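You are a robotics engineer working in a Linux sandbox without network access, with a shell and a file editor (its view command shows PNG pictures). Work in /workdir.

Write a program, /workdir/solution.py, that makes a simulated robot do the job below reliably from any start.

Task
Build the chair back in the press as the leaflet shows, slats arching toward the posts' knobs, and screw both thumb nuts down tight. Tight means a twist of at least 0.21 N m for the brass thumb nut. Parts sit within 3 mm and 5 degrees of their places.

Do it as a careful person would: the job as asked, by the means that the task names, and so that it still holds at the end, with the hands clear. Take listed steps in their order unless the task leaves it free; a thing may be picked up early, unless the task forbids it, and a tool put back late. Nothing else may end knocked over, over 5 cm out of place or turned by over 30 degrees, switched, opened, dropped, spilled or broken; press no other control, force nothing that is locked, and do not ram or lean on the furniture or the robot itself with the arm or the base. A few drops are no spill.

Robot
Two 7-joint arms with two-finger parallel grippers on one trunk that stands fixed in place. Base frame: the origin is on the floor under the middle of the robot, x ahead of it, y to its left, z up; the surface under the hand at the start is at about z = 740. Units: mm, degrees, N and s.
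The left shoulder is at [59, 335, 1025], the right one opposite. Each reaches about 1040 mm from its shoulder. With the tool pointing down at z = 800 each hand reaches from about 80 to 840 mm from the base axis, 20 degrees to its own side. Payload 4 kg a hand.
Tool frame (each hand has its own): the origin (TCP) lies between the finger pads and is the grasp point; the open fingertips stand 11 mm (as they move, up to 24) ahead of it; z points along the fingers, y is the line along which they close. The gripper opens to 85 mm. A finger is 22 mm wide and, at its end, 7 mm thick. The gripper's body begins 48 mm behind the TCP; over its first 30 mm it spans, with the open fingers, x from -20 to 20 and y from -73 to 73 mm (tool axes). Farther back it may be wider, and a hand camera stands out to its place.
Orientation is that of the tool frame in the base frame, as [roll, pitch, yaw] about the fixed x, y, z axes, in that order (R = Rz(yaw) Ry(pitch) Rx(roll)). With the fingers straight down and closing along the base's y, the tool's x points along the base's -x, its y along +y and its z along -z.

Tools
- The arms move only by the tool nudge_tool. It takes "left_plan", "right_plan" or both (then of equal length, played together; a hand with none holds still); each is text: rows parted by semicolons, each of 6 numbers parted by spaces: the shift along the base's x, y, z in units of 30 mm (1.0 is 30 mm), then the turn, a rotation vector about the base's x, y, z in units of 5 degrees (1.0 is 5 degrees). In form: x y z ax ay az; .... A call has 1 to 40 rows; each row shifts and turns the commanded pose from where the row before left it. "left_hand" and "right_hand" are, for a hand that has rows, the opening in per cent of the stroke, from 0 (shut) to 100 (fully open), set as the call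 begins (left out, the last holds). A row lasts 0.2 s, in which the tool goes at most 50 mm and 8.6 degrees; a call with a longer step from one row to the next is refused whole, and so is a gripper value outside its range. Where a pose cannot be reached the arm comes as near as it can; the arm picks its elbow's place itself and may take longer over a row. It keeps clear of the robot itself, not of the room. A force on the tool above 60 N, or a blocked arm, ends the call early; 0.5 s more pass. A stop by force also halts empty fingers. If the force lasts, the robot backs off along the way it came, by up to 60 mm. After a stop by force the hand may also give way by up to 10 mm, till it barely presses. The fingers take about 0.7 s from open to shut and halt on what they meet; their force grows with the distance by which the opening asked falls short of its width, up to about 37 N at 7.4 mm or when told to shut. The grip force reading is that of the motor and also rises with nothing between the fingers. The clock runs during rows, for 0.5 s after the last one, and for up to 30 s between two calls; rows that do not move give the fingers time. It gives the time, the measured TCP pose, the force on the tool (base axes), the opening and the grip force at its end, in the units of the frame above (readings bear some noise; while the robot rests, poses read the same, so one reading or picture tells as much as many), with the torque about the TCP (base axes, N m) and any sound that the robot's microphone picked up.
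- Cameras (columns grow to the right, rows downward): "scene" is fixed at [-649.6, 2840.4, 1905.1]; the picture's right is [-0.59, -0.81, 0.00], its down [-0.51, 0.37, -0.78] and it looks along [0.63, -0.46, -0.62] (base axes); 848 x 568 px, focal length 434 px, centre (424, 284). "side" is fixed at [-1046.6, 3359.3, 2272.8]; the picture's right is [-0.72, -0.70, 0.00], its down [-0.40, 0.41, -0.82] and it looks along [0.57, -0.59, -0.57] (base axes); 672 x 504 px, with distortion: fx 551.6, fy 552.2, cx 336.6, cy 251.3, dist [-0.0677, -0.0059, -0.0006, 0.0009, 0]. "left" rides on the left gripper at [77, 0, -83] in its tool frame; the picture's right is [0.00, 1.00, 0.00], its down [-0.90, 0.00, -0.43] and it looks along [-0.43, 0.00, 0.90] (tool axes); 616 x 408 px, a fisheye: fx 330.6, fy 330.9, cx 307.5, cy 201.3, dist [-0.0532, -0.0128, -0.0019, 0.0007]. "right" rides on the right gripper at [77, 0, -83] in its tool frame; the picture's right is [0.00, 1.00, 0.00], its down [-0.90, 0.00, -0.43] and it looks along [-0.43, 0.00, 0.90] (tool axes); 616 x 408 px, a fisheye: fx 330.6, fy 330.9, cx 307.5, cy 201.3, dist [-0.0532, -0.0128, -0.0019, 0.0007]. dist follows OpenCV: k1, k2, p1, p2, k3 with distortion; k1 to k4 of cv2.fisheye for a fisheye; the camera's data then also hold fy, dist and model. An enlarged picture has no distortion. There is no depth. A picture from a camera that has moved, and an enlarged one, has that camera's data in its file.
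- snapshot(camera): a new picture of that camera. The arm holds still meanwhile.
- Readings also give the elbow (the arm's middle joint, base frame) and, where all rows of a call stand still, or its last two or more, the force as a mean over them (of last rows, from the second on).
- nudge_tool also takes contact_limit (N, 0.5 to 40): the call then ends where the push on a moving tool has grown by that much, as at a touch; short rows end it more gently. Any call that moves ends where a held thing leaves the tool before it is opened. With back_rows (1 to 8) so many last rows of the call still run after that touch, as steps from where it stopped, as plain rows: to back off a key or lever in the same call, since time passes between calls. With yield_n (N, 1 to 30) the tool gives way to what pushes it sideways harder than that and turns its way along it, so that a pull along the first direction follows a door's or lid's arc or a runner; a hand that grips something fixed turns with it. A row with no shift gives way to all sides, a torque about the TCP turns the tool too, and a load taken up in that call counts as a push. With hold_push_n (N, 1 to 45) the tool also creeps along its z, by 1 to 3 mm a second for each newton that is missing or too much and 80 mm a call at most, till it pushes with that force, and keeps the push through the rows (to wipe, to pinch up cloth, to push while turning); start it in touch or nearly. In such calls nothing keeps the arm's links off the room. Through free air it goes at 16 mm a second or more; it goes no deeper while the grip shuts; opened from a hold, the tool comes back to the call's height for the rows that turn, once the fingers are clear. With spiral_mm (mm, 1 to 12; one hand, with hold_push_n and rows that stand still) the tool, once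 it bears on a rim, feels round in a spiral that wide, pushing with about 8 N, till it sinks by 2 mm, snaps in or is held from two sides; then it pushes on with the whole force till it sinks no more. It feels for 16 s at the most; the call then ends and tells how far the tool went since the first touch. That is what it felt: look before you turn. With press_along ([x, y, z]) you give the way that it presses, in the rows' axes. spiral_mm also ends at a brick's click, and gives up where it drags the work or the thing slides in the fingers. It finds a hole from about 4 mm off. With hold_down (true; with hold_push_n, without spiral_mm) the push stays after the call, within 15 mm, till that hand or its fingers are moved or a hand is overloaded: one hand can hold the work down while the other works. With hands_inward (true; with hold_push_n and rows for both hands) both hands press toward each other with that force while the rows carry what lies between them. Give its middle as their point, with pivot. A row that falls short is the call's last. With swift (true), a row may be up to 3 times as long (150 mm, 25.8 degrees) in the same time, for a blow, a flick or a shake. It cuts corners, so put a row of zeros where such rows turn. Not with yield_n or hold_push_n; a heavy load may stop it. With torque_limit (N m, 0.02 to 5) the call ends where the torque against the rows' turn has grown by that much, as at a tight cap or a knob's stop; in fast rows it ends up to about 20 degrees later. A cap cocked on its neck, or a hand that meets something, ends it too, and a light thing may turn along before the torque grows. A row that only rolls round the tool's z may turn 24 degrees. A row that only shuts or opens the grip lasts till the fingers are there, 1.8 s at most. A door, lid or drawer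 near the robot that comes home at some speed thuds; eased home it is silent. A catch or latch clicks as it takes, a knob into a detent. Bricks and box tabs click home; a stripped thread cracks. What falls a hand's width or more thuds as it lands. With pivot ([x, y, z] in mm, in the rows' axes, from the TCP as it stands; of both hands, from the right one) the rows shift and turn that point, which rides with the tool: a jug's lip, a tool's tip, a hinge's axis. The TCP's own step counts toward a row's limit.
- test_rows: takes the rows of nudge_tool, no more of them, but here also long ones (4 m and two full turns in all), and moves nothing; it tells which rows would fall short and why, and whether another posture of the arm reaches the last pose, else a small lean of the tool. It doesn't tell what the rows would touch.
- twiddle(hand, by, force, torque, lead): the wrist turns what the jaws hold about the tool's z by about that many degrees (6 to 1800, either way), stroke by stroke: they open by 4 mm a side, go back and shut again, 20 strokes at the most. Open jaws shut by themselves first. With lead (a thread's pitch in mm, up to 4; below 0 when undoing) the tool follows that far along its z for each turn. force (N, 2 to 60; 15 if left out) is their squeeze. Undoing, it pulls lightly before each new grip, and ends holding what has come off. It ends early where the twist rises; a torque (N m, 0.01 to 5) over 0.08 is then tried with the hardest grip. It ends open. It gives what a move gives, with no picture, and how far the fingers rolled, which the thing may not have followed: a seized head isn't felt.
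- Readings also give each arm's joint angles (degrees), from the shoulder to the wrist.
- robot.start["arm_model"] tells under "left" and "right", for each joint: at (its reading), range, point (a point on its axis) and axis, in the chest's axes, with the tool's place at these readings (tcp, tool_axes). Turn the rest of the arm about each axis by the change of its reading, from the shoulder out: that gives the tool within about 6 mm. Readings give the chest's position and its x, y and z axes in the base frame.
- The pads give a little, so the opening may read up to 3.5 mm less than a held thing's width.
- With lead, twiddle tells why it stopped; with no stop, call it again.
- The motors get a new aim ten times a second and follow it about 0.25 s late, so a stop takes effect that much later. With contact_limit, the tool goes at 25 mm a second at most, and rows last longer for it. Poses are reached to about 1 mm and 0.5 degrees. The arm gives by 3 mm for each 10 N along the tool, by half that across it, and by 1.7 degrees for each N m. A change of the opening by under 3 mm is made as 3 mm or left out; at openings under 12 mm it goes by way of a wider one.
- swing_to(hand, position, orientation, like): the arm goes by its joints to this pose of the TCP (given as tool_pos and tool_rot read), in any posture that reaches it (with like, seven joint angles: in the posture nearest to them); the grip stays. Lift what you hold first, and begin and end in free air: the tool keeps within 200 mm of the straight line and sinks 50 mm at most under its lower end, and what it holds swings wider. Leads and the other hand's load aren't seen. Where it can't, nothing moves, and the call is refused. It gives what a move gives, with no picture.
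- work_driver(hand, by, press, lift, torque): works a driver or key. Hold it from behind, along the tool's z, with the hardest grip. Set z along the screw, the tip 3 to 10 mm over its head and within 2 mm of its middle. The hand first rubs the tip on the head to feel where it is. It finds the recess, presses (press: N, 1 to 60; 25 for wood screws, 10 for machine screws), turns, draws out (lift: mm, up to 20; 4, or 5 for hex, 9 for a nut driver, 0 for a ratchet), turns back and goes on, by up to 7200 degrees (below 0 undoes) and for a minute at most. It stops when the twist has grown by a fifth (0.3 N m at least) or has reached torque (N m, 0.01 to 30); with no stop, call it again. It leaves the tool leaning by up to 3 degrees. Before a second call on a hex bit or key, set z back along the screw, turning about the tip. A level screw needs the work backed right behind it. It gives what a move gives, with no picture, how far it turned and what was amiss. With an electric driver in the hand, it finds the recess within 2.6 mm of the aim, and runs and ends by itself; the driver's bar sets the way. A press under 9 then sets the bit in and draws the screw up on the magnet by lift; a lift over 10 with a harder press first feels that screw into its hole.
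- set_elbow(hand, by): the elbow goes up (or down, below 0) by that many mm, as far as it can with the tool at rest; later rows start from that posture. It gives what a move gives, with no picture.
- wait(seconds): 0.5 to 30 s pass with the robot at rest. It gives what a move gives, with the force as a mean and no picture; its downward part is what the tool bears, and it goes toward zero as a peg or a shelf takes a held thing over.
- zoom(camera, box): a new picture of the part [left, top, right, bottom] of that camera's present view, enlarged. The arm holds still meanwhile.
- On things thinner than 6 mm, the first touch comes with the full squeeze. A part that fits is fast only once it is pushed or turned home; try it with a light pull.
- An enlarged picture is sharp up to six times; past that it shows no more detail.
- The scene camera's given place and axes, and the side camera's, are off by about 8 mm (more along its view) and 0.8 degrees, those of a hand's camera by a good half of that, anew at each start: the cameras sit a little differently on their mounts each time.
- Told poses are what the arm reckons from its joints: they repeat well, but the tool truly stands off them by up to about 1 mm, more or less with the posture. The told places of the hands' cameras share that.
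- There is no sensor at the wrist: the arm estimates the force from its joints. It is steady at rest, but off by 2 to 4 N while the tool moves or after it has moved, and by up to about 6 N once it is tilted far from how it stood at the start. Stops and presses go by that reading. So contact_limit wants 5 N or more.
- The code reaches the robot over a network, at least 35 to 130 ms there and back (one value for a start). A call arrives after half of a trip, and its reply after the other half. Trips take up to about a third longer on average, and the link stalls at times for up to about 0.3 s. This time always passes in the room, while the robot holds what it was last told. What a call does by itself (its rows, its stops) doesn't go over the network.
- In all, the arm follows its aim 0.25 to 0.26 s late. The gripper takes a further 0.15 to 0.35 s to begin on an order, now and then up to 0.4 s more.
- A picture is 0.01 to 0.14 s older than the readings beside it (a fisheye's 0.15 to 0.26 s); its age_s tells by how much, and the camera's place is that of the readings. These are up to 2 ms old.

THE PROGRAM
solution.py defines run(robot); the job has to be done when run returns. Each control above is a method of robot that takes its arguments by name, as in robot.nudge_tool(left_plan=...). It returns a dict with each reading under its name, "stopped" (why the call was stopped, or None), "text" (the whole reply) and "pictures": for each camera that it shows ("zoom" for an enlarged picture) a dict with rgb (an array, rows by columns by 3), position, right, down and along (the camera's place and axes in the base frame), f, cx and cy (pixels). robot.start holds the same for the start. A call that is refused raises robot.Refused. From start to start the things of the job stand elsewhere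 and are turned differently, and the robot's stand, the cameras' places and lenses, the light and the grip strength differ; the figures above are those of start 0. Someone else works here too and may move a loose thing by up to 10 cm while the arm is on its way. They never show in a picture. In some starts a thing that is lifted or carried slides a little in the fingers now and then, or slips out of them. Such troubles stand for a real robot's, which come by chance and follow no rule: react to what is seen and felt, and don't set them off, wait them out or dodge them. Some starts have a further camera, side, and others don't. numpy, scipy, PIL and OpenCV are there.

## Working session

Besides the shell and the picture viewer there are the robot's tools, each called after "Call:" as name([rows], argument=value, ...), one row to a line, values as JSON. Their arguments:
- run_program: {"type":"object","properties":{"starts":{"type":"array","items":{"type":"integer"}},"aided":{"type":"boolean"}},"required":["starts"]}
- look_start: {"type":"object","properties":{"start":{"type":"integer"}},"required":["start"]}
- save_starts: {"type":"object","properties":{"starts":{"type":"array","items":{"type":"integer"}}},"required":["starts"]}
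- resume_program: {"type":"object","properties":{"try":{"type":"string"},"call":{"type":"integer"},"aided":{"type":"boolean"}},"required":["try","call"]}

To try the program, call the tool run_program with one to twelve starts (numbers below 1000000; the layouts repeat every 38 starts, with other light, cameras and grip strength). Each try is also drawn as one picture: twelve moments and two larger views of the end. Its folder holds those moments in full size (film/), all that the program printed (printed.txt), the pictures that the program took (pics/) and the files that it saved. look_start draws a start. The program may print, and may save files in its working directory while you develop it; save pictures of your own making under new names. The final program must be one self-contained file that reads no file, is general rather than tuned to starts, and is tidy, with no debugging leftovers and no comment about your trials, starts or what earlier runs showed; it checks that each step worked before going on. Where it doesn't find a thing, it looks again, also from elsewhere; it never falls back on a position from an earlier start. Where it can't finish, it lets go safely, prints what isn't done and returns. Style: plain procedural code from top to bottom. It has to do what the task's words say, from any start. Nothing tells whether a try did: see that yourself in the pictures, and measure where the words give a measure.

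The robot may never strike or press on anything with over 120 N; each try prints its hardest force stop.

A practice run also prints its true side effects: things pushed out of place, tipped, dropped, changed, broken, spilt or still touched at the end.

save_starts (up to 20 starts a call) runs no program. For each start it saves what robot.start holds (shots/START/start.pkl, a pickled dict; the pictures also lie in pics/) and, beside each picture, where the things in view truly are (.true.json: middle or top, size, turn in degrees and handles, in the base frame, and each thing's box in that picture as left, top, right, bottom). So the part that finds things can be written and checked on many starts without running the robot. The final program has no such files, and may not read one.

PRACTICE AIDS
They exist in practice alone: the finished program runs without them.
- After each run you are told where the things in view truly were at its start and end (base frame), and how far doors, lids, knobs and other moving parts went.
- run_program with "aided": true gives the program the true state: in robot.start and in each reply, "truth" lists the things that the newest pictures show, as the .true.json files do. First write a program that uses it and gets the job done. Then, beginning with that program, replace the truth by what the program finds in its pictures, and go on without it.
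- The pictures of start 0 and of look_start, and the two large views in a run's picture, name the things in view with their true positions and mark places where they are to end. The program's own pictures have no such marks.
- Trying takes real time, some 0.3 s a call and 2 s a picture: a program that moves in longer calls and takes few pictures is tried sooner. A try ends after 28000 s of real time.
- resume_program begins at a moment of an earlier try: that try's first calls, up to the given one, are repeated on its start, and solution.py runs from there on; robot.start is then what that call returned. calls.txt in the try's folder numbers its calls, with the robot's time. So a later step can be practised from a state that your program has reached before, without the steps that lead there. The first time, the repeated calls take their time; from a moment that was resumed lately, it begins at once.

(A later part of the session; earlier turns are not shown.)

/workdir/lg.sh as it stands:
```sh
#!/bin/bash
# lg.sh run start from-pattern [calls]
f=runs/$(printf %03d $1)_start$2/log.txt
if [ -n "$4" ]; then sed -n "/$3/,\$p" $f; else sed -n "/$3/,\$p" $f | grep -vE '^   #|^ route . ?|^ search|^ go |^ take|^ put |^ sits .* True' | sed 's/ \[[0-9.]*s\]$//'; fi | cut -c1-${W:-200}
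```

```bash
cd /workdir && W=230 ./lg.sh 36 65 '=== 8 built' 1 | grep -v 'look_for \(rung\|slat\|post\)' | head -120
```

```text
=== 8 built, at call 303 clock 401 real 664 missing []
 search  [0.0s]
 sits saddle 0 False [-216.4 -357.7 -182.     0.     0.   -83.7] [0.0s]
 choose_grasp saddle 0 left cost 2.9 w28/44/44 pick (488.5 -264.2 778.4 y-84.1 t20.0) place (700.9 89.1 960.4 y-0.4 t20.0) [1.4s]
 choose_grasp saddle 1 right cost 4.1 w28/44/44 pick (568.5 -321.1 776.8 y-37.5 t40.0) place (696.3 89.1 958.8 y-0.4 t40.0) [1.7s]
 route right 1 [0.0s]
   #304 408s swing r [321.8, -328.5, 1271.1] [-179.8, -30.0, -0.1] F [-2.5, -1.8, -0.5] T [0.29, -0.32, 0.1] w 85.3 J [0, -25, 0, 89, 0, 85, 0]  
   #305 409s nudge r [322.1, -328.4, 1270.9] [-179.8, -29.9, -0.2] F [-2.5, -1.7, -0.4] T [0.29, -0.31, 0.1] w 85.3 J [0, -24, 0, 89, 0, 85, 0]  
 route left 2 [0.4s]
   #306 411s swing l [621.3, -43.6, 1107.3] [176.0, -42.7, -87.0] F [-0.1, -1.4, 0.4] T [0.28, 0.12, -0.26] w 43.7 J [-1, 49, -50, 47, -1, 73, 58]  
   #307 413s swing l [486.1, -239.7, 843.9] [179.7, -20.1, -83.8] F [0.1, -0.9, 0.0] T [0.11, 0.11, 0.02] w 43.7 J [36, 57, -27, 61, 14, 48, 26]  
   #308 414s nudge l [486.2, -239.7, 844.5] [179.7, -20.1, -83.8] F [0.3, -0.8, 0.0] T [0.12, 0.13, 0.04] w 43.7 J [36, 57, -27, 61, 14, 48, 26]  
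 go left [9.4s]
   #309 415s nudge l [486.2, -239.7, 844.5] [179.7, -20.1, -83.8] F [0.2, -0.7, -0.1] T [0.1, 0.12, 0.03] w 43.7 J [36, 57, -27, 61, 14, 48, 26] {'left_hand': 51.76} 
  fit121 still_there saddle 0 l sure 0.81 ev 40 moved [0.5 0.7 0.  0.  0.  0.5] -> (489.4 -267.9 752.0 y6.4 t0.0) true saddle d[0.4 1.1 0. ] y6.0 t0 [0.1s]
   #311 416s nudge l [487.1, -247.6, 820.7] [179.7, -20.1, -83.8] F [0.4, -0.9, 0.3] T [0.25, 0.23, -0.08] w 43.7 J [37, 59, -26, 60, 15, 46, 26]  
   #312 417s nudge l [488.0, -248.2, 820.9] [180.0, -19.7, -83.4] F [0.6, -1.0, -0.1] T [0.12, 0.1, -0.03] w 43.7 J [37, 59, -26, 59, 15, 47, 26]  
   #313 418s nudge l [486.8, -247.8, 820.7] [-179.5, -20.0, -83.5] F [1.0, -1.8, -0.5] T [0.24, 0.24, -0.12] w 43.7 J [37, 59, -25, 61, 15, 46, 25]  
   #314 420s nudge l [488.1, -263.3, 778.2] [-179.6, -20.0, -83.5] F [-0.4, 0.2, -0.3] T [0.0, 0.02, 0.06] w 43.7 J [39, 63, -24, 58, 16, 43, 25] {'contact_limit': 10} 
   #315 422s nudge l [488.1, -263.8, 778.2] [-179.8, -20.3, -83.4] F [-0.9, -0.2, -0.3] T [-0.08, -0.11, -0.02] w 28.1 J [39, 64, -25, 58, 15, 43, 25] {'left_hand': 0.0} 
   #316 423s nudge l [488.6, -263.5, 828.7] [-179.8, -20.3, -83.4] F [1.3, -1.2, 0.7] T [0.13, 0.3, -0.13] w 28.1 J [38, 60, -27, 56, 16, 49, 24]  
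 take  [18.7s]
 route left 2 [0.2s]
   #317 426s swing l [624.8, -66.9, 1119.6] [167.8, -21.8, -11.5] F [-1.4, -1.2, -1.3] T [0.04, -0.17, -0.03] w 28.1 J [37, 36, 10, 47, -11, 72, -15]  
   #318 428s swing l [700.2, 87.8, 1002.9] [179.8, -19.9, -0.4] F [0.4, -0.8, -0.4] T [0.07, -0.04, 0.09] w 28.1 J [31, 41, 17, 58, -5, 62, -18]  
   #319 430s nudge l [701.2, 88.6, 1003.6] [179.8, -19.9, -0.4] F [-0.1, -0.8, -0.6] T [0.0, -0.16, 0.04] w 28.1 J [31, 41, 17, 58, -5, 62, -18]  
 go left [9.0s]
  fit122 bearings  l sure 0.67 ev 8 moved [-1.5  0.4  0.1  0.   0.   0.2] -> (703.9 89.5 922.1 y0.2 t0.0)  [0.1s]
  fit123 measure_hold saddle 0 l sure 0.38 ev 3 moved [ 5.7 -0.1  4.  -0.  -4.8  0. ] -> (711.4 88.4 981.2 y-90.5 t4.7) true saddle d[ 4.4 -0.6  7.2] y90.0 t1 [0.0s]
  fit124 measure_hold saddle 0 l sure 0.23 ev -14 moved [  8.5  -0.    3.9  -0.1 -13.6   0.1] -> (714.2 88.5 981.1 y-90.4 t13.5) true saddle d[ 7.2 -0.5  7.1] y90.0 t1 [0.0s]
   #321 431s nudge l [695.8, 89.2, 974.8] [-179.8, -15.2, -0.1] F [-0.3, -1.4, -0.2] T [0.17, -0.04, 0.07] w 28.1 J [30, 44, 16, 55, -6, 66, -18]  
   #322 433s nudge l [696.6, 88.6, 964.1] [179.9, -15.9, 0.0] F [0.3, -0.8, 0.7] T [0.1, 0.02, 0.06] w 28.1 J [30, 44, 16, 57, -6, 63, -18] {'contact_limit': 9} STOP stopped in row 6 (left hand): the force on the tool changed by a
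  fit125 measure_hold saddle 0 l sure 0.49 ev 8 moved [-0.9  0.  -2.   0.  -2.4  0. ] -> (704.3 88.5 939.0 y-90.0 t3.1) true saddle d[ 3.3 -0.5  4. ] y90.0 t3 [0.1s]
  fit126 measure_hold saddle 0 l sure 0.31 ev 2 moved [ 6.1  0.1  9.2 -0.  -2.1  0.1] -> (711.3 88.6 950.2 y-90.0 t2.7) true saddle d[10.3 -0.4 15.2] y90.0 t3 [0.1s]
 sits saddle 0 False [ 0.4 -0.5  4.9 -0.1 -3.1  0.2] [0.0s]
   #324 434s nudge l [696.5, 88.8, 974.5] [179.9, -15.9, 0.0] F [-0.3, -1.5, -1.1] T [0.08, -0.14, 0.07] w 28.1 J [30, 44, 16, 56, -6, 65, -18]  
   #325 436s nudge l [667.6, 89.2, 1001.5] [-179.9, -12.8, -0.4] F [0.0, -1.4, 0.0] T [0.07, 0.0, 0.09] w 28.1 J [30, 41, 15, 55, -6, 71, -18]  
  fit127 bearings  l sure 0.67 ev 15 moved [-1.2  1.   0.1  0.   0.   0.4] -> (704.1 90.0 922.1 y0.4 t0.0)  [0.1s]
  fit128 measure_hold saddle 0 l sure 0.50 ev 12 moved [-1.9 -0.  -2.9  0.   3.6  0. ] -> (672.0 89.2 973.1 y-90.3 t3.6) true saddle d[ 2.  -0.8  1.1] y90.0 t6 [0.1s]
  fit129 measure_hold saddle 0 l sure 0.57 ev 21 moved [-8.3  0.2 -8.3  0.4 35.9 -0. ] -> (665.6 89.4 967.7 y-90.5 t36.0) true saddle d[-4.4 -0.6 -4.3] y90.0 t6 [0.0s]
   #327 438s nudge l [686.2, 88.8, 979.9] [179.6, -48.9, 0.3] F [0.0, -1.2, -1.0] T [0.08, -0.16, 0.05] w 28.1 J [57, 35, 40, 99, 10, 8, -41]  
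   #328 439s nudge l [686.6, 89.2, 981.1] [179.6, -48.8, 0.3] F [0.5, -1.0, -1.1] T [0.03, -0.18, -0.06] w 28.1 J [57, 35, 39, 99, 10, 8, -41]  
   #329 440s nudge l [685.7, 89.7, 980.0] [179.6, -48.8, 0.3] F [1.1, -1.6, -0.9] T [0.02, -0.05, 0.07] w 28.1 J [57, 35, 40, 99, 10, 8, -41]  
   #330 441s nudge l [687.0, 89.1, 976.3] [179.4, -49.2, 0.4] F [0.9, -3.0, -0.1] T [0.24, -0.15, 0.17] w 28.1 J [57, 35, 40, 99, 9, 6, -41] {'contact_limit': 11} STOP stopped in row 5 (left hand): the force on the tool changed by
  fit130 measure_hold saddle 0 l sure 0.55 ev 14 moved [-0.3  0.  -1.  -0.   0.4  0. ] -> (705.2 89.0 946.9 y-90.0 t0.2) true saddle d[-1.8 -1.  -7.1] y90.0 t30 [0.1s]
  fit131 measure_hold saddle 0 l sure 0.58 ev 13 moved [ 0.4 -0.  -2.5 -0.   4.  -0. ] -> (705.8 89.0 945.3 y-90.0 t3.6) true saddle d[-1.2 -1.  -8.7] y90.0 t30 [0.1s]
 sits saddle 0 False [ 1.  -0.1 12.8 -0.2 -0.  -0.1] [0.0s]
   #332 442s nudge l [686.2, 89.7, 980.5] [179.7, -48.7, 0.1] F [1.3, -1.3, -1.3] T [-0.07, -0.1, 0.04] w 28.1 J [57, 35, 39, 99, 9, 8, -40]  
   #333 444s nudge l [663.4, 112.6, 1005.9] [-180.0, -48.4, -0.1] F [0.3, -2.1, -1.4] T [0.05, -0.24, 0.05] w 28.1 J [58, 29, 41, 103, 11, 9, -39]  
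  fit132 bearings  l sure 0.68 ev 17 moved [-1.6 -0.2  0.   0.   0.   0.2] -> (703.8 88.8 922.0 y0.2 t0.0)  [0.0s]
  fit133 measure_hold saddle 0 l sure 0.62 ev 22 moved [ 0.1  0.  -1.   0.   1.8  0. ] -> (681.3 112.7 975.2 y-90.0 t2.6) true saddle d[-1.7 -0.3 -7.8] y90.0 t29 [0.0s]
  fit134 measure_hold saddle 0 l sure 0.62 ev 22 moved [ 0.2  0.  -1.2  0.   2.1  0. ] -> (681.4 112.7 975.0 y-90.0 t2.9) true saddle d[-1.6 -0.3 -8. ] y90.0 t29 [0.0s]
   #335 446s nudge l [683.7, 89.1, 981.3] [-179.7, -50.6, -0.4] F [0.4, -1.7, -1.0] T [0.05, -0.1, 0.06] w 28.1 J [60, 36, 43, 101, 9, 5, -42]  
   #336 446s nudge l [684.1, 89.5, 982.0] [179.5, -50.7, 0.2] F [0.0, -2.0, -1.1] T [0.01, -0.18, 0.1] w 28.1 J [59, 35, 43, 101, 9, 5, -42]  
   #337 447s nudge l [684.1, 89.4, 981.7] [179.6, -50.7, 0.2] F [0.0, -2.1, -1.2] T [0.02, -0.19, 0.11] w 28.1 J [59, 35, 43, 101, 9, 5, -42]  
   #338 449s nudge l [686.6, 88.6, 975.4] [178.8, -51.7, 0.7] F [-0.1, -1.6, -0.1] T [0.13, -0.13, 0.17] w 28.1 J [60, 37, 44, 102, 9, 2, -42] {'contact_limit': 13} STOP stopped in row 6 (left hand): the force on the tool changed 
  fit135 measure_hold saddle 0 l sure 0.59 ev 18 moved [-0.3 -0.   0.4 -0.  -0.1  0. ] -> (706.0 88.3 946.2 y-90.1 t1.0) true saddle d[-1.  -0.7 -7.8] y90.0 t33 [0.0s]
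  fit136 measure_hold saddle 0 l sure 0.59 ev 15 moved [ 0.1 -0.1 -0.4 -0.   1.8 -0. ] -> (706.4 88.2 945.4 y-90.2 t1.2) true saddle d[-0.6 -0.8 -8.6] y90.0 t33 [0.0s]
 sits saddle 0 False [ 2.2 -0.8 12.2 -0.6 -0.8  0. ] [0.0s]
   #340 450s nudge l [687.1, 88.2, 981.7] [178.8, -51.7, 0.7] F [-0.2, -2.4, -1.3] T [0.18, -0.24, 0.16] w 28.1 J [60, 36, 43, 101, 9, 3, -42]  
 route left 3 [0.6s]
   #341 452s swing l [668.0, 22.9, 1038.3] [-172.1, -52.3, -18.4] F [1.1, -1.1, -0.4] T [-0.03, -0.02, -0.12] w 28.1 J [62, 30, 38, 97, 19, 9, -39]  
   #342 456s swing l [500.8, 77.5, 1052.4] [-169.6, -26.6, -9.4] F [-1.5, -1.3, -1.4] T [0.21, -0.32, 0.05] w 28.1 J [28, 17, -19, 92, 35, 60, -55]  
   #343 459s swing l [686.6, 57.5, 1006.3] [179.6, -51.0, -0.2] F [-0.2, -0.9, -2.5] T [-0.04, -0.31, -0.12] w 28.1 J [3, 42, -52, 93, 96, 55, -98]  
   #344 460s nudge l [686.3, 57.4, 1006.4] [179.6, -51.0, -0.2] F [-0.4, -0.8, -2.5] T [-0.03, -0.33, -0.12] w 28.1 J [3, 42, -52, 93, 96, 55, -98]  
 go left [9.3s]
  fit137 bearings  l sure 0.69 ev 8 moved [ 1.2  2.1  0.   0.   0.  -0. ] -> (706.5 91.2 922.0 y-0.0 t0.0)  [0.1s]
  fit138 measure_hold saddle 0 l sure 0.59 ev 21 moved [ 0.7  0.  -0.7  0.   0.6  0. ] -> (706.0 57.2 976.3 y-90.4 t0.5) true saddle d[-1.  -0.8 -8.7] y90.0 t32 [0.0s]
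  fit139 measure_hold saddle 0 l sure 0.57 ev 20 moved [-2.4  0.1 12.2  0.  -1.2  0. ] -> (702.9 57.4 989.2 y-90.4 t1.3) true saddle d[-4.1 -0.6  4.2] y90.0 t32 [0.0s]
   #346 462s nudge l [686.6, 89.1, 982.0] [179.2, -51.4, 0.1] F [-0.3, -2.8, -1.4] T [0.08, -0.41, 0.27] w 28.1 J [0, 42, -50, 99, 102, 51, -104]  
   #347 463s nudge l [687.7, 87.9, 976.1] [178.9, -52.7, 0.2] F [0.3, -1.5, 0.3] T [0.11, -0.26, 0.02] w 28.1 J [0, 42, -49, 100, 105, 51, -108] {'contact_limit': 15} STOP stopped in row 6 (left hand): the force on the tool change
  fit140 measure_hold saddle 0 l sure 0.60 ev 19 moved [-0.6 -0.   0.7 -0.   0.  -0. ] -> (707.7 87.4 947.3 y-90.6 t1.3) true saddle d[-1.3 -0.6 -7.7] y89.0 t33 [0.1s]
  fit141 measure_hold saddle 0 l sure 0.59 ev 14 moved [ 0.  -0.  -0.5  0.   3.4 -0. ] -> (708.3 87.4 946.1 y-90.6 t2.3) true saddle d[-0.7 -0.6 -8.9] y89.0 t33 [0.1s]
 sits saddle 0 False [ 1.1 -1.6 13.2 -0.5 -1.2 -0.1] [0.0s]
   #349 464s nudge l [687.3, 88.1, 979.8] [179.0, -52.5, 0.2] F [0.8, -1.3, -2.2] T [0.01, -0.37, -0.17] w 28.1 J [0, 42, -50, 100, 104, 51, -107]  
   #350 466s nudge l [686.1, 89.9, 1004.4] [-179.9, -51.5, -0.6] F [-0.1, -1.1, -2.6] T [-0.02, -0.51, -0.13] w 28.1 J [0, 39, -51, 97, 97, 51, -100]  
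  fit142 bearings  l sure 0.38 ev 1 moved [-2.4  3.3  0.   0.   0.  -0. ] -> (702.9 92.4 922.0 y-0.0 t0.0)  [0.1s]
  fit143 measure_hold saddle 0 l sure 0.62 ev 23 moved [-0.1 -0.   0.4 -0.  -1.4 -0. ] -> (705.4 89.8 975.5 y-90.4 t1.4) true saddle d[-1.6 -0.2 -7.5] y89.0 t32 [0.1s]
  fit144 measure_hold saddle 0 l sure 0.55 ev 14 moved [ 0.3 -0.   5.9  0.   2.7 -0. ] -> (705.7 89.9 981.1 y-90.4 t2.7) true saddle d[-1.3 -0.1 -1.9] y89.0 t32 [0.1s]
   #352 467s nudge l [686.7, 89.7, 979.7] [-179.6, -50.1, -0.6] F [-0.1, -1.6, -0.8] T [0.0, -0.26, 0.06] w 28.1 J [0, 41, -50, 98, 99, 51, -102]  
   #353 468s nudge l [686.6, 89.3, 980.6] [179.7, -49.8, -0.1] F [-0.3, -1.7, -1.0] T [0.04, -0.28, 0.13] w 28.1 J [0, 41, -50, 98, 98, 51, -101]  
   #354 469s nudge l [686.3, 89.7, 981.3] [179.3, -50.3, 0.2] F [0.3, -1.8, -1.2] T [-0.06, -0.25, 0.1] w 28.1 J [0, 41, -50, 98, 99, 50, -102]  
   #355 471s nudge l [688.0, 88.6, 972.4] [179.2, -51.1, 0.3] F [-0.8, -0.3, 11.3] T [0.02, -0.18, -0.03] w 28.1 J [1, 42, -49, 99, 102, 51, -106] {'contact_limit': 17} 
  fit145 measure_hold saddle 0 l sure 0.26 ev 10 moved [-2.5  0.  -0.2  0.  -0.9 -0. ] -> (704.6 88.3 943.2 y-90.3 t1.8) true saddle d[-2.4 -0.7 -8.8] y90.0 t20 [0.0s]
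  fit146 measure_hold saddle 0 l sure 0.61 ev 19 moved [-1.   0.1  5.8  0.   4.3 -0. ] -> (706.1 88.4 949.2 y-90.2 t3.4) true saddle d[-0.9 -0.6 -2.8] y90.0 t20 [0.0s]
 sits saddle 0 False [ 0.8 -0.7 15.2 -0.3  3.4  0.2] [0.0s]
   #357 472s nudge l [686.5, 89.7, 979.9] [179.4, -50.3, 0.2] F [0.0, -0.6, -1.0] T [-0.02, -0.19, -0.1] w 28.1 J [0, 42, -50, 98, 99, 51, -103]  
  !! put raised Trouble('the saddle would not go into its place')
  !! build raised Trouble('the saddle would not go into its place')
   #358 473s nudge l [687.2, 89.0, 1030.4] [179.3, -50.3, 0.2] F [0.2, -1.3, -2.4] T [0.02, -0.34, -0.13] w 28.1 J [-1, 37, -53, 94, 91, 51, -93]  
  !! go raised Trouble('cannot reach there for the saddle')
  !! set_down raised Trouble('cannot reach there for the saddle')
   #359 477s nudge l [687.6, 89.4, 956.4] [179.4, -50.3, 0.1] F [0.7, -0.9, -0.6] T [-0.1, -0.19, 0.04] w 28.1 J [1, 43, -48, 99, 103, 51, -107] {'contact_limit': 6} STOP stopped in row 18 (left hand): the force on the tool change
   #360 478s nudge l [686.9, 88.7, 956.2] [179.4, -50.3, 0.1] F [0.9, -1.4, -1.5] T [0.08, -0.13, 0.11] w 43.9 J [1, 43, -48, 99, 103, 51, -107] {'left_hand': 51.76} 
   #361 480s nudge l [632.9, 90.6, 1001.1] [179.3, -50.3, 0.2] F [1.2, -1.0, -1.5] T [0.11, -0.17, -0.04] w 43.9 J [0, 35, -52, 105, 96, 52, -106]  
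 free_hand  [9.6s]
=== 8 built, at call 361 clock 480 real 775 missing ['saddle 0']
 route left 1 [0.0s]
   #362 483s swing l [496.5, 481.1, 1120.2] [-151.5, -32.9, 18.6] F [0.0, 0.3, -0.7] T [-0.16, -0.07, 0.19] w 43.9 J [-19, 7, -28, 100, 49, 66, -53]  
   #363 487s swing l [298.6, 495.7, 1220.4] [-179.6, -25.1, 34.9] F [0.9, 0.0, -0.4] T [-0.1, 0.04, 0.04] w 43.9 J [-33, -20, 0, 95, 0, 79, -1]  
   #364 488s nudge l [298.9, 495.8, 1220.2] [-179.6, -25.0, 34.9] F [1.0, 0.0, -0.5] T [-0.1, 0.06, 0.05] w 43.9 J [-33, -20, 0, 95, 1, 79, -1]  
 route right 1 [0.0s]
   #365 491s swing r [604.0, 60.6, 1056.1] [168.1, -31.0, 37.8] F [-1.1, -2.8, 2.1] T [0.26, -0.01, 0.37] w 85.3 J [52, 30, 17, 74, 5, 46, -7]  
   #366 492s nudge r [603.7, 60.0, 1056.7] [168.2, -31.1, 37.8] F [-1.4, -2.8, 2.4] T [0.23, -0.02, 0.31] w 85.3 J [52, 29, 17, 74, 5, 46, -7]  
 look_at right True cost 0.0 [3.9s]
  fit147 look_for saddle 0 r sure 0.52 ev 41 moved [-2.5 -1.  -0.6  1.  -0.4 -0.2] -> (702.9 88.3 932.4 y-90.4 t3.8) true saddle d[ 2.9 -1.7 -2.6] y90.0 t14 [0.1s]
  fit148 look_for saddle 0 r sure 0.60 ev 40 moved [  0.1  -2.  -11.4  -2.4  -0.9  -0.9] -> (705.5 87.2 921.5 y-91.2 t4.1) true saddle d[  5.5  -2.8 -13.5] y90.0 t14 [0.1s]
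 hunt (702.9 88.3 932.4 y-90.4 t3.8) [11.5s]
 search  [11.5s]
 sits saddle 0 True [  -2.5   -0.8   -1.6   -5.8    1.4 -179.9] [0.0s]
=== 9 built, at call 367 clock 492 real 786 missing []
 search  [0.0s]
 sits saddle 1 False [-128.  -170.7 -182.     0.     0.   -37.1] [0.0s]
 choose_grasp saddle 1 right cost 1.3 w28/44/44 pick (572.1 -323.9 778.4 y-37.5 t20.0) place (699.2 -155.9 960.4 y-0.4 t20.0) [1.3s]
 route right 1 [0.0s]
   #368 495s swing r [553.1, -309.9, 844.1] [-179.8, -20.0, -37.6] F [-2.5, -1.5, 0.2] T [0.05, -0.22, 0.27] w 85.3 J [38, 36, 39, 110, -19, 26, -29]  
   #369 496s nudge r [553.3, -309.5, 844.2] [-179.8, -20.0, -37.5] F [-2.6, -1.4, 0.1] T [0.05, -0.24, 0.27] w 85.3 J [38, 36, 39, 110, -19, 26, -29]  
 go right [3.1s]
   #370 497s nudge r [553.3, -309.5, 844.1] [-179.8, -20.0, -37.5] F [-2.5, -1.4, 0.1] T [0.03, -0.24, 0.26] w 44.5 J [38, 36, 39, 110, -19, 26, -29] {'right_hand': 51.76} 
  fit149 still_there saddle 1 r sure 0.79 ev 38 moved [-0.2 -0.   0.   0.   0.   0.3] -> (575.4 -326.6 752.0 y52.8 t0.0) true saddle d[-0.6 -0.6  0. ] y-127.0 t0 [0.0s]
```

```bash
cd /workdir && cat fv.py && python3 fv.py 36:65:123 36:65:128 36:65:129 36:71:138 36:71:139 36:71:150
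```

```text
from dv import *
import numpy as np, cv2
g=env(); globals().update(g)
np.set_printoptions(precision=2,suppress=True,linewidth=170)
def rundir(r):
    return r if '/' in r else glob.glob('runs/%s_start%s'%(r.split(':')[0].zfill(3),r.split(':')[1]))[0]
_cache={}
def getfit(r,n):
    d=rundir(r); F=pickle.load(open(f'{d}/fit{n}.pkl','rb'))
    un=lambda p: PARTS[p] if isinstance(p,str) else p
    F['kind']=F['part'] if isinstance(F['part'],str) else None
    F['part']=un(F['part']); F['others']=[(un(p),q) for p,q in F['others']]
    sh=[]
    for c,told,arms in F['shots']:
        k=f'{d}/shot{c}.pkl'
        if k not in _cache:
            if len(_cache)>40: _cache.clear()
            _cache[k]=retone(pickle.load(open(k,'rb')))
        sh.append(dict(_cache[k],told=told,arms=arms))
    F['shots']=sh; MOUNT_ERROR.update(F['mount']); return F
def refit(F): return fit(F['part'],F['pose'],F['shots'],F['free'],F['others'],F['scanned'])
def overlay(F,pose=None,width=0.35,gam=1.0):
    pose=F['result'][0] if pose is None else pose; ims=[]
    for s in F['shots']:
        im=(255*(s['rgb'][...,::-1]/255.)**gam).astype(np.uint8).copy()
        p=edge_profiles(F['part'],pose,s,F['others'],2.5)
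        if p:
            way,w=pull_of(p,np.zeros(len(p['local'])),width)
            for u,k in zip(p['pixels'],w): cv2.circle(im,(int(u[0]*16),int(u[1]*16)),20,(255,0,0) if k>.6 else (0,200,0) if k>.3 else (0,0,255),-1,cv2.LINE_AA,4)
        ims.append(im)
    return ims
if __name__=='__main__':
    ims=[]
    for a in sys.argv[1:]:
        r,n=a.rsplit(':',1); raw=n.endswith('r'); F=getfit(r,n.rstrip('r')); ims+=[s['rgb'][...,::-1] for s in F['shots']] if raw else overlay(F)
    sheet(ims,min(3,len(ims)),sc=1 if len(ims)<7 else .8)
```

View /workdir/v/a.png

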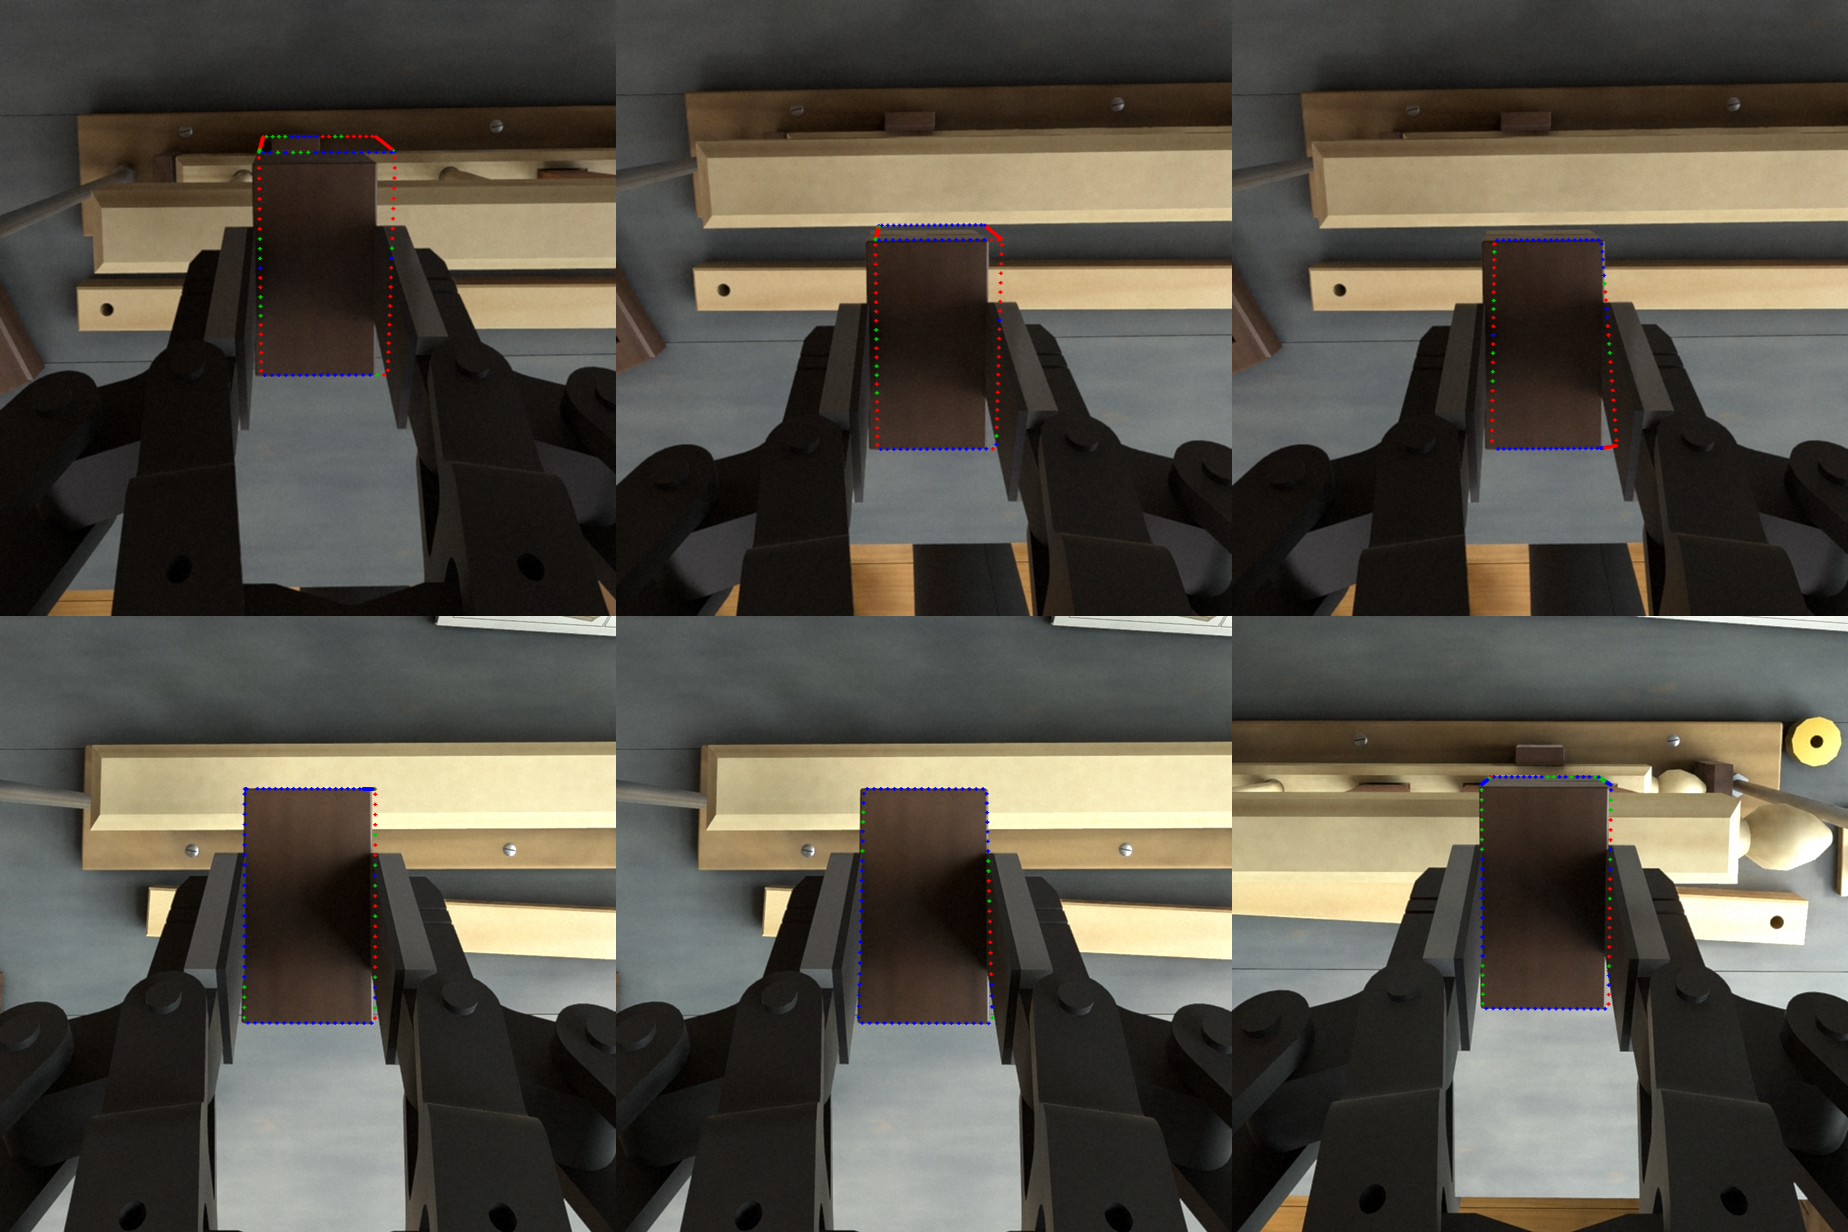

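```bash
cd /workdir && for s in 60 61 62 63 64 65 66 67 68 69 70 71; do echo "--- $s"; grep -E 'centre_camera|calibrate' runs/036_start$s/log.txt | cut -c1-170; done; python3 fv.py 36:65:3 36:65:4 36:65:1
```

```text
--- 60
  fit1 centre_camera  r sure 0.76 ev 69 moved [ 4.4 -5.2 -5.5  0.   0.   0. ] -> (360.5 -128.0 1161.8 y179.9 t179.9)  [0.1s]
  fit2 centre_camera  rr sure 0.86 ev 83 moved [-0.   0.1 -0.1  0.   0.   0. ] -> (356.1 -122.7 1167.2 y179.9 t179.9)  [0.0s]
  fit3 centre_camera  l sure 0.88 ev 84 moved [ 2.8 -0.1  1.6  0.   0.   0. ] -> (334.5 176.8 1192.9 y-179.8 t180.0)  [0.1s]
  fit4 centre_camera  ll sure 0.91 ev 88 moved [0.2 0.2 0.  0.  0.  0. ] -> (331.9 177.1 1191.3 y-179.8 t180.0)  [0.1s]
  fit5 calibrate  r sure 0.43 ev 88 moved [-0.3 -2.3 -1.7  0.   0.   0. ] -> (602.2 7.7 738.3 y0.0 t0.0)  [0.1s]
  fit6 calibrate  r sure 0.38 ev 40 moved [-1.9 -2.3 -1.   0.   0.   0. ] -> (600.6 7.7 739.0 y0.0 t0.0)  [0.1s]
  fit7 calibrate  l sure 0.75 ev 253 moved [ 0.3  0.2 -0.   0.   0.   0. ] -> (602.8 10.2 740.0 y0.0 t0.0)  [0.1s]
  fit8 calibrate  l sure 0.62 ev 189 moved [ 0.3  0.7 -0.1  0.   0.   0. ] -> (602.8 10.7 739.9 y0.0 t0.0)  [0.1s]
 calibrate (602.2 9.3 740.0 y-0.1 t0.0) [ 3.65 -2.01 -6.75 -0.17  0.56 -0.41] [ 0.4  -3.43  0.18  0.03 -0.17  0.19] [0.7s]
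--- 61
  fit1 centre_camera  r sure 0.82 ev 79 moved [ 7.8  5.2 -7.   0.   0.   0. ] -> (341.1 -169.9 1181.6 y180.0 t179.9)  [0.1s]
  fit2 centre_camera  rr sure 0.83 ev 81 moved [0.  0.3 0.1 0.  0.  0. ] -> (333.3 -174.8 1188.7 y180.0 t179.9)  [0.1s]
  fit3 centre_camera  l sure 0.76 ev 68 moved [-2.2  1.9 -1.3  0.   0.   0. ] -> (349.6 133.0 1191.5 y179.7 t179.9)  [0.1s]
  fit4 centre_camera  ll sure 0.86 ev 81 moved [0.1 0.3 0.  0.  0.  0. ] -> (351.9 131.4 1192.8 y179.7 t179.9)  [0.1s]
  fit5 calibrate  r sure 0.46 ev 100 moved [1.4 1.2 1.5 0.  0.  0. ] -> (751.4 -91.3 741.5 y0.0 t0.0)  [0.1s]
  fit6 calibrate  r sure 0.49 ev 100 moved [3.6 2.  1.5 0.  0.  0. ] -> (753.6 -90.5 741.5 y0.0 t0.0)  [0.0s]
  fit7 calibrate  l sure 0.47 ev 109 moved [-1.6 -0.1 -0.9  0.   0.   0. ] -> (748.4 -92.6 739.1 y0.0 t0.0)  [0.1s]
  fit8 calibrate  l sure 0.43 ev 51 moved [-1.4 -0.4 -0.4  0.   0.   0. ] -> (748.6 -92.9 739.6 y0.0 t0.0)  [0.0s]
 calibrate (752.8 -90.9 740.0 y0.0 t0.0) [-5.03 -4.15 -9.62  0.04 -0.07  0.36] [-2.64  1.2  -0.18 -0.84  0.1  -0.23] [0.6s]
--- 62
  fit1 centre_camera  r sure 0.88 ev 81 moved [-7.8  3.3  6.7  0.   0.   0. ] -> (394.2 -220.1 1174.4 y-180.0 t179.9)  [0.2s]
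  fit2 centre_camera  rr sure 0.89 ev 83 moved [-0.   0.4  0.2  0.   0.   0. ] -> (402.0 -223.0 1167.9 y-180.0 t179.9)  [0.1s]
  fit3 centre_camera  l sure 0.74 ev 61 moved [1.5 1.8 1.9 0.  0.  0. ] -> (429.7 168.7 1113.1 y179.9 t180.0)  [0.2s]
  fit4 centre_camera  ll sure 0.80 ev 74 moved [0.1 0.3 0.1 0.  0.  0. ] -> (428.3 167.2 1111.3 y179.9 t180.0)  [0.1s]
  fit5 calibrate  r sure 0.39 ev 91 moved [ 2.  -0.3  1.1  0.   0.   0. ] -> (604.5 9.7 741.1 y-1.0 t0.0)  [0.1s]
  fit6 calibrate  r sure 0.32 ev 40 moved [1.8 0.4 0.9 0.  0.  0. ] -> (604.3 10.4 740.9 y-1.0 t0.0)  [0.1s]
  fit7 calibrate  l sure 0.34 ev 76 moved [-1.6 -0.9 -0.1  0.   0.   0. ] -> (600.9 9.1 739.9 y-1.0 t0.0)  [0.0s]
  fit8 calibrate  l sure 0.31 ev -6 moved [ 0.  -0.7  0.2  0.   0.   0. ] -> (602.5 9.3 740.2 y-1.0 t0.0)  [0.0s]
 calibrate (602.5 9.5 740.0 y-0.1 t0.0) [-3.66  4.04  9.63 -0.06 -0.06 -0.16] [-2.84 -1.84  0.86  0.25  0.25 -0.32] [0.5s]
--- 63
  fit1 centre_camera  r sure 0.82 ev 74 moved [-6.4  3.7  9.1  0.   0.   0. ] -> (352.8 -108.1 1182.6 y180.0 t180.0)  [0.6s]
  fit2 centre_camera  rr sure 0.83 ev 78 moved [0.1 0.2 0.2 0.  0.  0. ] -> (359.3 -111.6 1173.7 y180.0 t180.0)  [0.1s]
  fit3 centre_camera  l sure 0.81 ev 76 moved [1.7 2.  5.3 0.  0.  0. ] -> (414.3 205.1 1105.5 y180.0 t180.0)  [0.1s]
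  fit4 centre_camera  ll sure 0.82 ev 78 moved [0.2 0.3 0.  0.  0.  0. ] -> (412.8 203.4 1100.2 y180.0 t180.0)  [0.1s]
  fit5 calibrate  r sure 0.65 ev 204 moved [-1.5 -1.1 -1.6  0.   0.   0. ] -> (701.0 8.9 738.4 y0.0 t0.0)  [0.1s]
  fit6 calibrate  r sure 0.76 ev 47 moved [-1.6 -1.8 -0.8  0.   0.   0. ] -> (700.9 8.2 739.2 y0.0 t0.0)  [0.0s]
  fit7 calibrate  r sure 0.71 ev 78 moved [-1.4 -2.8 -1.   0.   0.   0. ] -> (701.1 7.2 739.0 y0.0 t0.0)  [0.0s]
  fit8 calibrate  l sure 0.40 ev 58 moved [-0.6  1.  -1.   0.   0.   0. ] -> (701.9 11.0 739.0 y0.0 t0.0)  [0.0s]
  fit9 calibrate  l sure 0.48 ev 115 moved [-1.5  1.1 -1.2  0.   0.   0. ] -> (701.0 11.1 738.8 y0.0 t0.0)  [0.0s]
 calibrate (702.4 9.4 740.0 y0.0 t0.0) [-4.61  1.15 11.4  -0.34  0.37  0.03] [-1.3  -4.27  4.   -0.18 -0.5   0.03] [0.5s]
--- 64
  fit1 centre_camera  r sure 0.73 ev 69 moved [ 2.1  0.3 -4.7  0.   0.   0. ] -> (426.8 -177.2 1129.8 y179.9 t179.9)  [0.1s]
  fit2 centre_camera  rr sure 0.81 ev 79 moved [ 0.3  0.1 -0.   0.   0.   0. ] -> (425.0 -177.4 1134.5 y179.9 t179.9)  [0.1s]
  fit3 centre_camera  l sure 0.73 ev 70 moved [-3.4 -2.   2.1  0.   0.   0. ] -> (429.8 152.2 1106.7 y-180.0 t180.0)  [0.1s]
  fit4 centre_camera  ll sure 0.78 ev 75 moved [ 0.   0.2 -0.1  0.   0.   0. ] -> (433.2 154.4 1104.5 y-180.0 t180.0)  [0.1s]
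  fit5 calibrate  r sure 0.42 ev 96 moved [-1.2 -1.  -1.4  0.   0.   0. ] -> (701.3 9.0 738.6 y0.0 t0.0)  [0.0s]
  fit6 calibrate  r sure 0.48 ev 93 moved [ 0.1 -2.2 -0.4  0.   0.   0. ] -> (702.6 7.8 739.6 y0.0 t0.0)  [0.0s]
  fit7 calibrate  l sure 0.38 ev 87 moved [-1.2  1.3 -1.6  0.   0.   0. ] -> (701.3 11.3 738.4 y0.0 t0.0)  [0.0s]
  fit8 calibrate  l sure 0.38 ev 77 moved [-0.9  0.2 -0.4  0.   0.   0. ] -> (701.6 10.2 739.6 y0.0 t0.0)  [0.0s]
 calibrate (702.6 9.5 740.0 y-0.1 t0.0) [-0.12 -0.38 -5.23 -0.14  0.08  0.46] [ 1.84  1.94  3.25 -0.08 -0.29 -0.58] [0.4s]
--- 65
  fit1 centre_camera  r sure 0.60 ev 56 moved [ 2.6 -1.8 -1.5  0.   0.   0. ] -> (353.9 -136.7 1195.1 y179.9 t180.0)  [0.1s]
  fit2 centre_camera  rr sure 0.74 ev 66 moved [-0.2  0.1  0.2  0.   0.   0. ] -> (351.1 -134.8 1196.8 y179.9 t180.0)  [0.1s]
  fit3 centre_camera  l sure 0.78 ev 70 moved [-1.2  7.5  2.2  0.   0.   0. ] -> (333.4 178.7 1198.7 y179.9 t179.9)  [0.1s]
  fit4 centre_camera  ll sure 0.82 ev 78 moved [0.1 0.3 0.1 0.  0.  0. ] -> (334.7 171.5 1196.6 y179.9 t179.9)  [0.1s]
  fit5 calibrate  r sure 0.57 ev 165 moved [ 1.5 -0.3  0.5  0.   0.   0. ] -> (706.5 -40.3 740.5 y-1.0 t0.0)  [0.1s]
  fit6 calibrate  r sure 0.79 ev 35 moved [-3.1  2.8 -0.3  0.   0.   0. ] -> (701.9 -37.2 739.7 y-1.0 t0.0)  [0.0s]
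  fit7 calibrate  r sure 0.72 ev 72 moved [-2.   2.6 -0.   0.   0.   0. ] -> (703.0 -37.4 740.0 y-1.0 t0.0)  [0.0s]
  fit8 calibrate  l sure 0.27 ev 43 moved [ 0.1 -0.9  0.8  0.   0.   0. ] -> (705.1 -40.9 740.8 y-1.0 t0.0)  [0.1s]
  fit9 calibrate  l sure 0.25 ev -19 moved [-1.9 -2.9  0.3  0.   0.   0. ] -> (703.1 -42.9 740.3 y-1.0 t0.0)  [0.1s]
 calibrate (704.5 -40.9 740.0 y-0.4 t0.0) [ 1.43 -2.37 -1.83 -0.45 -0.13 -0.55] [-7.9  -0.1   2.48  0.07  0.15  0.13] [1.0s]
--- 66
  fit1 centre_camera  r sure 0.78 ev 72 moved [-1.   1.2  4.9  0.   0.   0. ] -> (416.2 -190.3 1119.8 y180.0 t179.8)  [0.1s]
  fit2 centre_camera  rr sure 0.85 ev 82 moved [0.1 0.3 0.1 0.  0.  0. ] -> (417.3 -191.2 1115.0 y180.0 t179.8)  [0.0s]
  fit3 centre_camera  l sure 0.71 ev 65 moved [ 0.3  3.2 -4.7  0.   0.   0. ] -> (425.3 178.5 1111.2 y180.0 t179.9)  [0.1s]
  fit4 centre_camera  ll sure 0.81 ev 77 moved [0.1 0.2 0.1 0.  0.  0. ] -> (425.1 175.5 1116.0 y180.0 t179.9)  [0.1s]
  fit5 calibrate  r sure 0.62 ev 202 moved [-0.5  0.8  0.4  0.   0.   0. ] -> (702.0 10.8 740.4 y0.0 t0.0)  [0.0s]
  fit6 calibrate  r sure 0.74 ev 46 moved [-0.3  0.9  0.1  0.   0.   0. ] -> (702.2 10.9 740.1 y0.0 t0.0)  [0.0s]
  fit7 calibrate  r sure 0.73 ev 81 moved [-0.3  1.5  0.2  0.   0.   0. ] -> (702.2 11.5 740.2 y0.0 t0.0)  [0.0s]
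  fit8 calibrate  l sure 0.41 ev 103 moved [ 0.2  0.4 -0.2  0.   0.   0. ] -> (702.7 10.4 739.8 y0.0 t0.0)  [0.0s]
  fit9 calibrate  l sure 0.43 ev 84 moved [-0.8  1.3 -0.6  0.   0.   0. ] -> (701.7 11.3 739.4 y0.0 t0.0)  [0.0s]
 calibrate (702.4 10.1 740.0 y-0.1 t0.0) [-1.08 -1.31  4.81  0.01 -0.19  0.04] [-2.28  1.34 -4.59 -0.15 -0.33  0.46] [0.7s]
--- 67
  fit1 centre_camera  r sure 0.79 ev 73 moved [-4.3 -0.   8.1  0.   0.   0. ] -> (342.6 -145.3 1171.9 y-179.9 t179.9)  [0.2s]
  fit2 centre_camera  rr sure 0.84 ev 79 moved [0.1 0.  0.1 0.  0.  0. ] -> (347.0 -145.3 1163.9 y-179.9 t179.9)  [0.0s]
  fit3 centre_camera  l sure 0.77 ev 70 moved [-1.   0.2 -1.7  0.   0.   0. ] -> (362.3 96.7 1144.9 y180.0 t179.9)  [0.1s]
  fit4 centre_camera  ll sure 0.80 ev 76 moved [0.2 0.1 0.  0.  0.  0. ] -> (363.5 96.6 1146.6 y180.0 t179.9)  [0.1s]
  fit5 calibrate  r sure 0.55 ev 174 moved [0.3 1.2 1.1 0.  0.  0. ] -> (602.8 -38.8 741.1 y0.0 t0.0)  [0.1s]
  fit6 calibrate  r sure 0.78 ev 44 moved [-0.7  1.8  0.2  0.   0.   0. ] -> (601.8 -38.2 740.2 y0.0 t0.0)  [0.1s]
  fit7 calibrate  r sure 0.63 ev 64 moved [-0.1  2.7  0.6  0.   0.   0. ] -> (602.4 -37.3 740.6 y0.0 t0.0)  [0.1s]
  fit8 calibrate  l sure 0.37 ev 93 moved [ 0.6 -1.5  1.5  0.   0.   0. ] -> (603.1 -41.5 741.5 y0.0 t0.0)  [0.2s]
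  fit9 calibrate  l sure 0.34 ev 51 moved [ 0.8 -1.7  0.9  0.   0.   0. ] -> (603.3 -41.7 740.9 y0.0 t0.0)  [0.2s]
 calibrate (603.0 -40.5 740.0 y0.0 t0.0) [ 0.69  0.23  9.15 -0.11 -0.41  0.03] [-0.04  1.22 -1.2  -0.18  0.08  0.47] [1.8s]
--- 68
  fit1 centre_camera  r sure 0.81 ev 77 moved [2.6 1.3 6.4 0.  0.  0. ] -> (404.6 -222.5 1164.3 y179.9 t179.9)  [0.3s]
  fit2 centre_camera  rr sure 0.83 ev 79 moved [0.4 0.2 0.1 0.  0.  0. ] -> (402.4 -223.6 1158.0 y179.9 t179.9)  [0.1s]
  fit3 centre_camera  l sure 0.82 ev 70 moved [ 5.6 -1.1  1.6  0.   0.   0. ] -> (446.2 132.3 1113.4 y180.0 t179.9)  [0.1s]
  fit4 centre_camera  ll sure 0.87 ev 79 moved [0.2 0.3 0.  0.  0.  0. ] -> (440.8 133.7 1111.8 y180.0 t179.9)  [0.1s]
  fit5 calibrate  r sure 0.48 ev 102 moved [ 1.5 -0.7  0.4  0.   0.   0. ] -> (654.0 -38.2 740.4 y0.0 t0.0)  [0.1s]
  fit6 calibrate  r sure 0.63 ev 159 moved [ 0.4 -0.4  0.1  0.   0.   0. ] -> (652.9 -37.9 740.1 y0.0 t0.0)  [0.1s]
  fit7 calibrate  l sure 0.46 ev 126 moved [-0.4 -0.3  0.   0.   0.   0. ] -> (652.1 -37.8 740.0 y0.0 t0.0)  [0.1s]
  fit8 calibrate  l sure 0.60 ev 157 moved [-0.3 -0.7  0.2  0.   0.   0. ] -> (652.2 -38.2 740.2 y0.0 t0.0)  [0.1s]
 calibrate (652.9 -40.2 740.0 y-0.1 t0.0) [-0.45 -5.42  4.71  0.05 -0.56 -0.11] [ 1.37 -6.14 -1.01 -0.1  -0.35 -0.02] [1.0s]
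--- 69
  fit1 centre_camera  r sure 0.54 ev 41 moved [  3.9   1.6 -11.1   0.    0.    0. ] -> (447.7 -118.5 1120.5 y179.9 t180.0)  [0.1s]
  fit2 centre_camera  rr sure 0.81 ev 75 moved [ 0.2  0.3 -2.2  0.   0.   0. ] -> (444.0 -119.8 1129.4 y179.9 t180.0)  [0.1s]
  fit3 centre_camera  l sure 0.79 ev 70 moved [ 0.4  3.  -2.2  0.   0.   0. ] -> (433.2 157.8 1120.5 y-180.0 t180.0)  [0.2s]
  fit4 centre_camera  ll sure 0.84 ev 80 moved [0.3 0.3 0.  0.  0.  0. ] -> (433.1 155.1 1122.7 y-180.0 t180.0)  [0.1s]
  fit5 calibrate  r sure 0.47 ev 81 moved [ 0.6 -0.1  0.2  0.   0.   0. ] -> (600.6 7.4 740.2 y0.0 t0.0)  [0.1s]
  fit6 calibrate  r sure 0.57 ev 115 moved [-0.  0.  0.  0.  0.  0.] -> (600.0 7.5 740.0 y0.0 t0.0)  [0.1s]
  fit7 calibrate  l sure 0.65 ev 209 moved [ 3.3  2.4 -0.6  0.   0.   0. ] -> (603.3 9.9 739.4 y0.0 t0.0)  [0.1s]
  fit8 calibrate  l sure 0.47 ev 121 moved [2.8 2.7 0.1 0.  0.  0. ] -> (602.8 10.2 740.1 y0.0 t0.0)  [0.1s]
 calibrate (603.1 9.1 740.0 y-0.1 t0.0) [ -3.04   1.45 -13.52  -0.37   0.5   -0.07] [-2.49  0.2  -2.25 -0.09 -0.29  0.21] [1.4s]
--- 70
  fit1 centre_camera  r sure 0.73 ev 68 moved [ 3.3  5.3 -4.9  0.   0.   0. ] -> (315.3 -205.0 1199.5 y-179.9 t179.9)  [0.3s]
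  fit2 centre_camera  rr sure 0.80 ev 75 moved [ 0.1  0.3 -0.1  0.   0.   0. ] -> (312.1 -210.0 1204.3 y-179.9 t179.9)  [0.2s]
  fit3 centre_camera  l sure 0.81 ev 77 moved [-1.9 -0.1 -5.1  0.   0.   0. ] -> (425.2 169.9 1117.2 y179.9 t179.9)  [0.3s]
  fit4 centre_camera  ll sure 0.88 ev 85 moved [0.2 0.3 0.  0.  0.  0. ] -> (427.3 170.3 1122.3 y179.9 t179.9)  [0.2s]
  fit5 calibrate  r sure 0.61 ev 181 moved [ 1.8 -0.8 -0.   0.   0.   0. ] -> (651.8 -40.8 740.0 y0.0 t0.0)  [0.1s]
  fit6 calibrate  r sure 0.51 ev 118 moved [2.6 0.5 1.1 0.  0.  0. ] -> (652.6 -39.5 741.1 y0.0 t0.0)  [0.1s]
  fit7 calibrate  l sure 0.60 ev 184 moved [ 0.1 -0.5  0.5  0.   0.   0. ] -> (650.1 -40.5 740.5 y0.0 t0.0)  [0.1s]
  fit8 calibrate  l sure 0.51 ev 101 moved [-0.5 -1.4  0.1  0.   0.   0. ] -> (649.5 -41.4 740.1 y0.0 t0.0)  [0.1s]
 calibrate (652.1 -40.8 740.0 y-0.1 t0.0) [-5.06 -0.97 -5.91  0.02 -0.1   0.43] [ 0.01  2.86 -3.64 -0.52 -0.07  0.12] [0.7s]
--- 71
  fit1 centre_camera  r sure 0.80 ev 73 moved [-1.5  2.   2.8  0.   0.   0. ] -> (399.7 -224.1 1106.4 y179.9 t179.9)  [0.1s]
  fit2 centre_camera  rr sure 0.85 ev 82 moved [0.1 0.4 0.1 0.  0.  0. ] -> (401.3 -225.7 1103.7 y179.9 t179.9)  [0.1s]
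  fit3 centre_camera  l sure 0.73 ev 66 moved [-4.2  4.9 -2.5  0.   0.   0. ] -> (364.3 81.0 1168.3 y180.0 t179.9)  [0.1s]
  fit4 centre_camera  ll sure 0.82 ev 75 moved [ 0.1  0.4 -0.   0.   0.   0. ] -> (368.6 76.5 1170.8 y180.0 t179.9)  [0.1s]
  fit5 calibrate  r sure 0.43 ev 129 moved [-0.4  0.1 -0.1  0.   0.   0. ] -> (704.6 -89.9 739.9 y0.0 t0.0)  [0.2s]
  fit6 calibrate  r sure 0.58 ev 138 moved [-0.7 -0.5 -0.4  0.   0.   0. ] -> (704.3 -90.5 739.6 y0.0 t0.0)  [0.1s]
  fit7 calibrate  l sure 0.39 ev 76 moved [-1.  -0.5  0.   0.   0.   0. ] -> (704.0 -90.5 740.0 y0.0 t0.0)  [0.2s]
  fit8 calibrate  l sure 0.36 ev 59 moved [-2.  -1.3 -0.2  0.   0.   0. ] -> (703.0 -91.3 739.8 y0.0 t0.0)  [0.2s]
 calibrate (703.0 -90.8 740.0 y-0.1 t0.0) [-2.02  0.39  3.16  0.26 -0.18 -0.07] [-4.73  4.04 -0.45 -0.33 -0.08  0.58] [1.5s]
```

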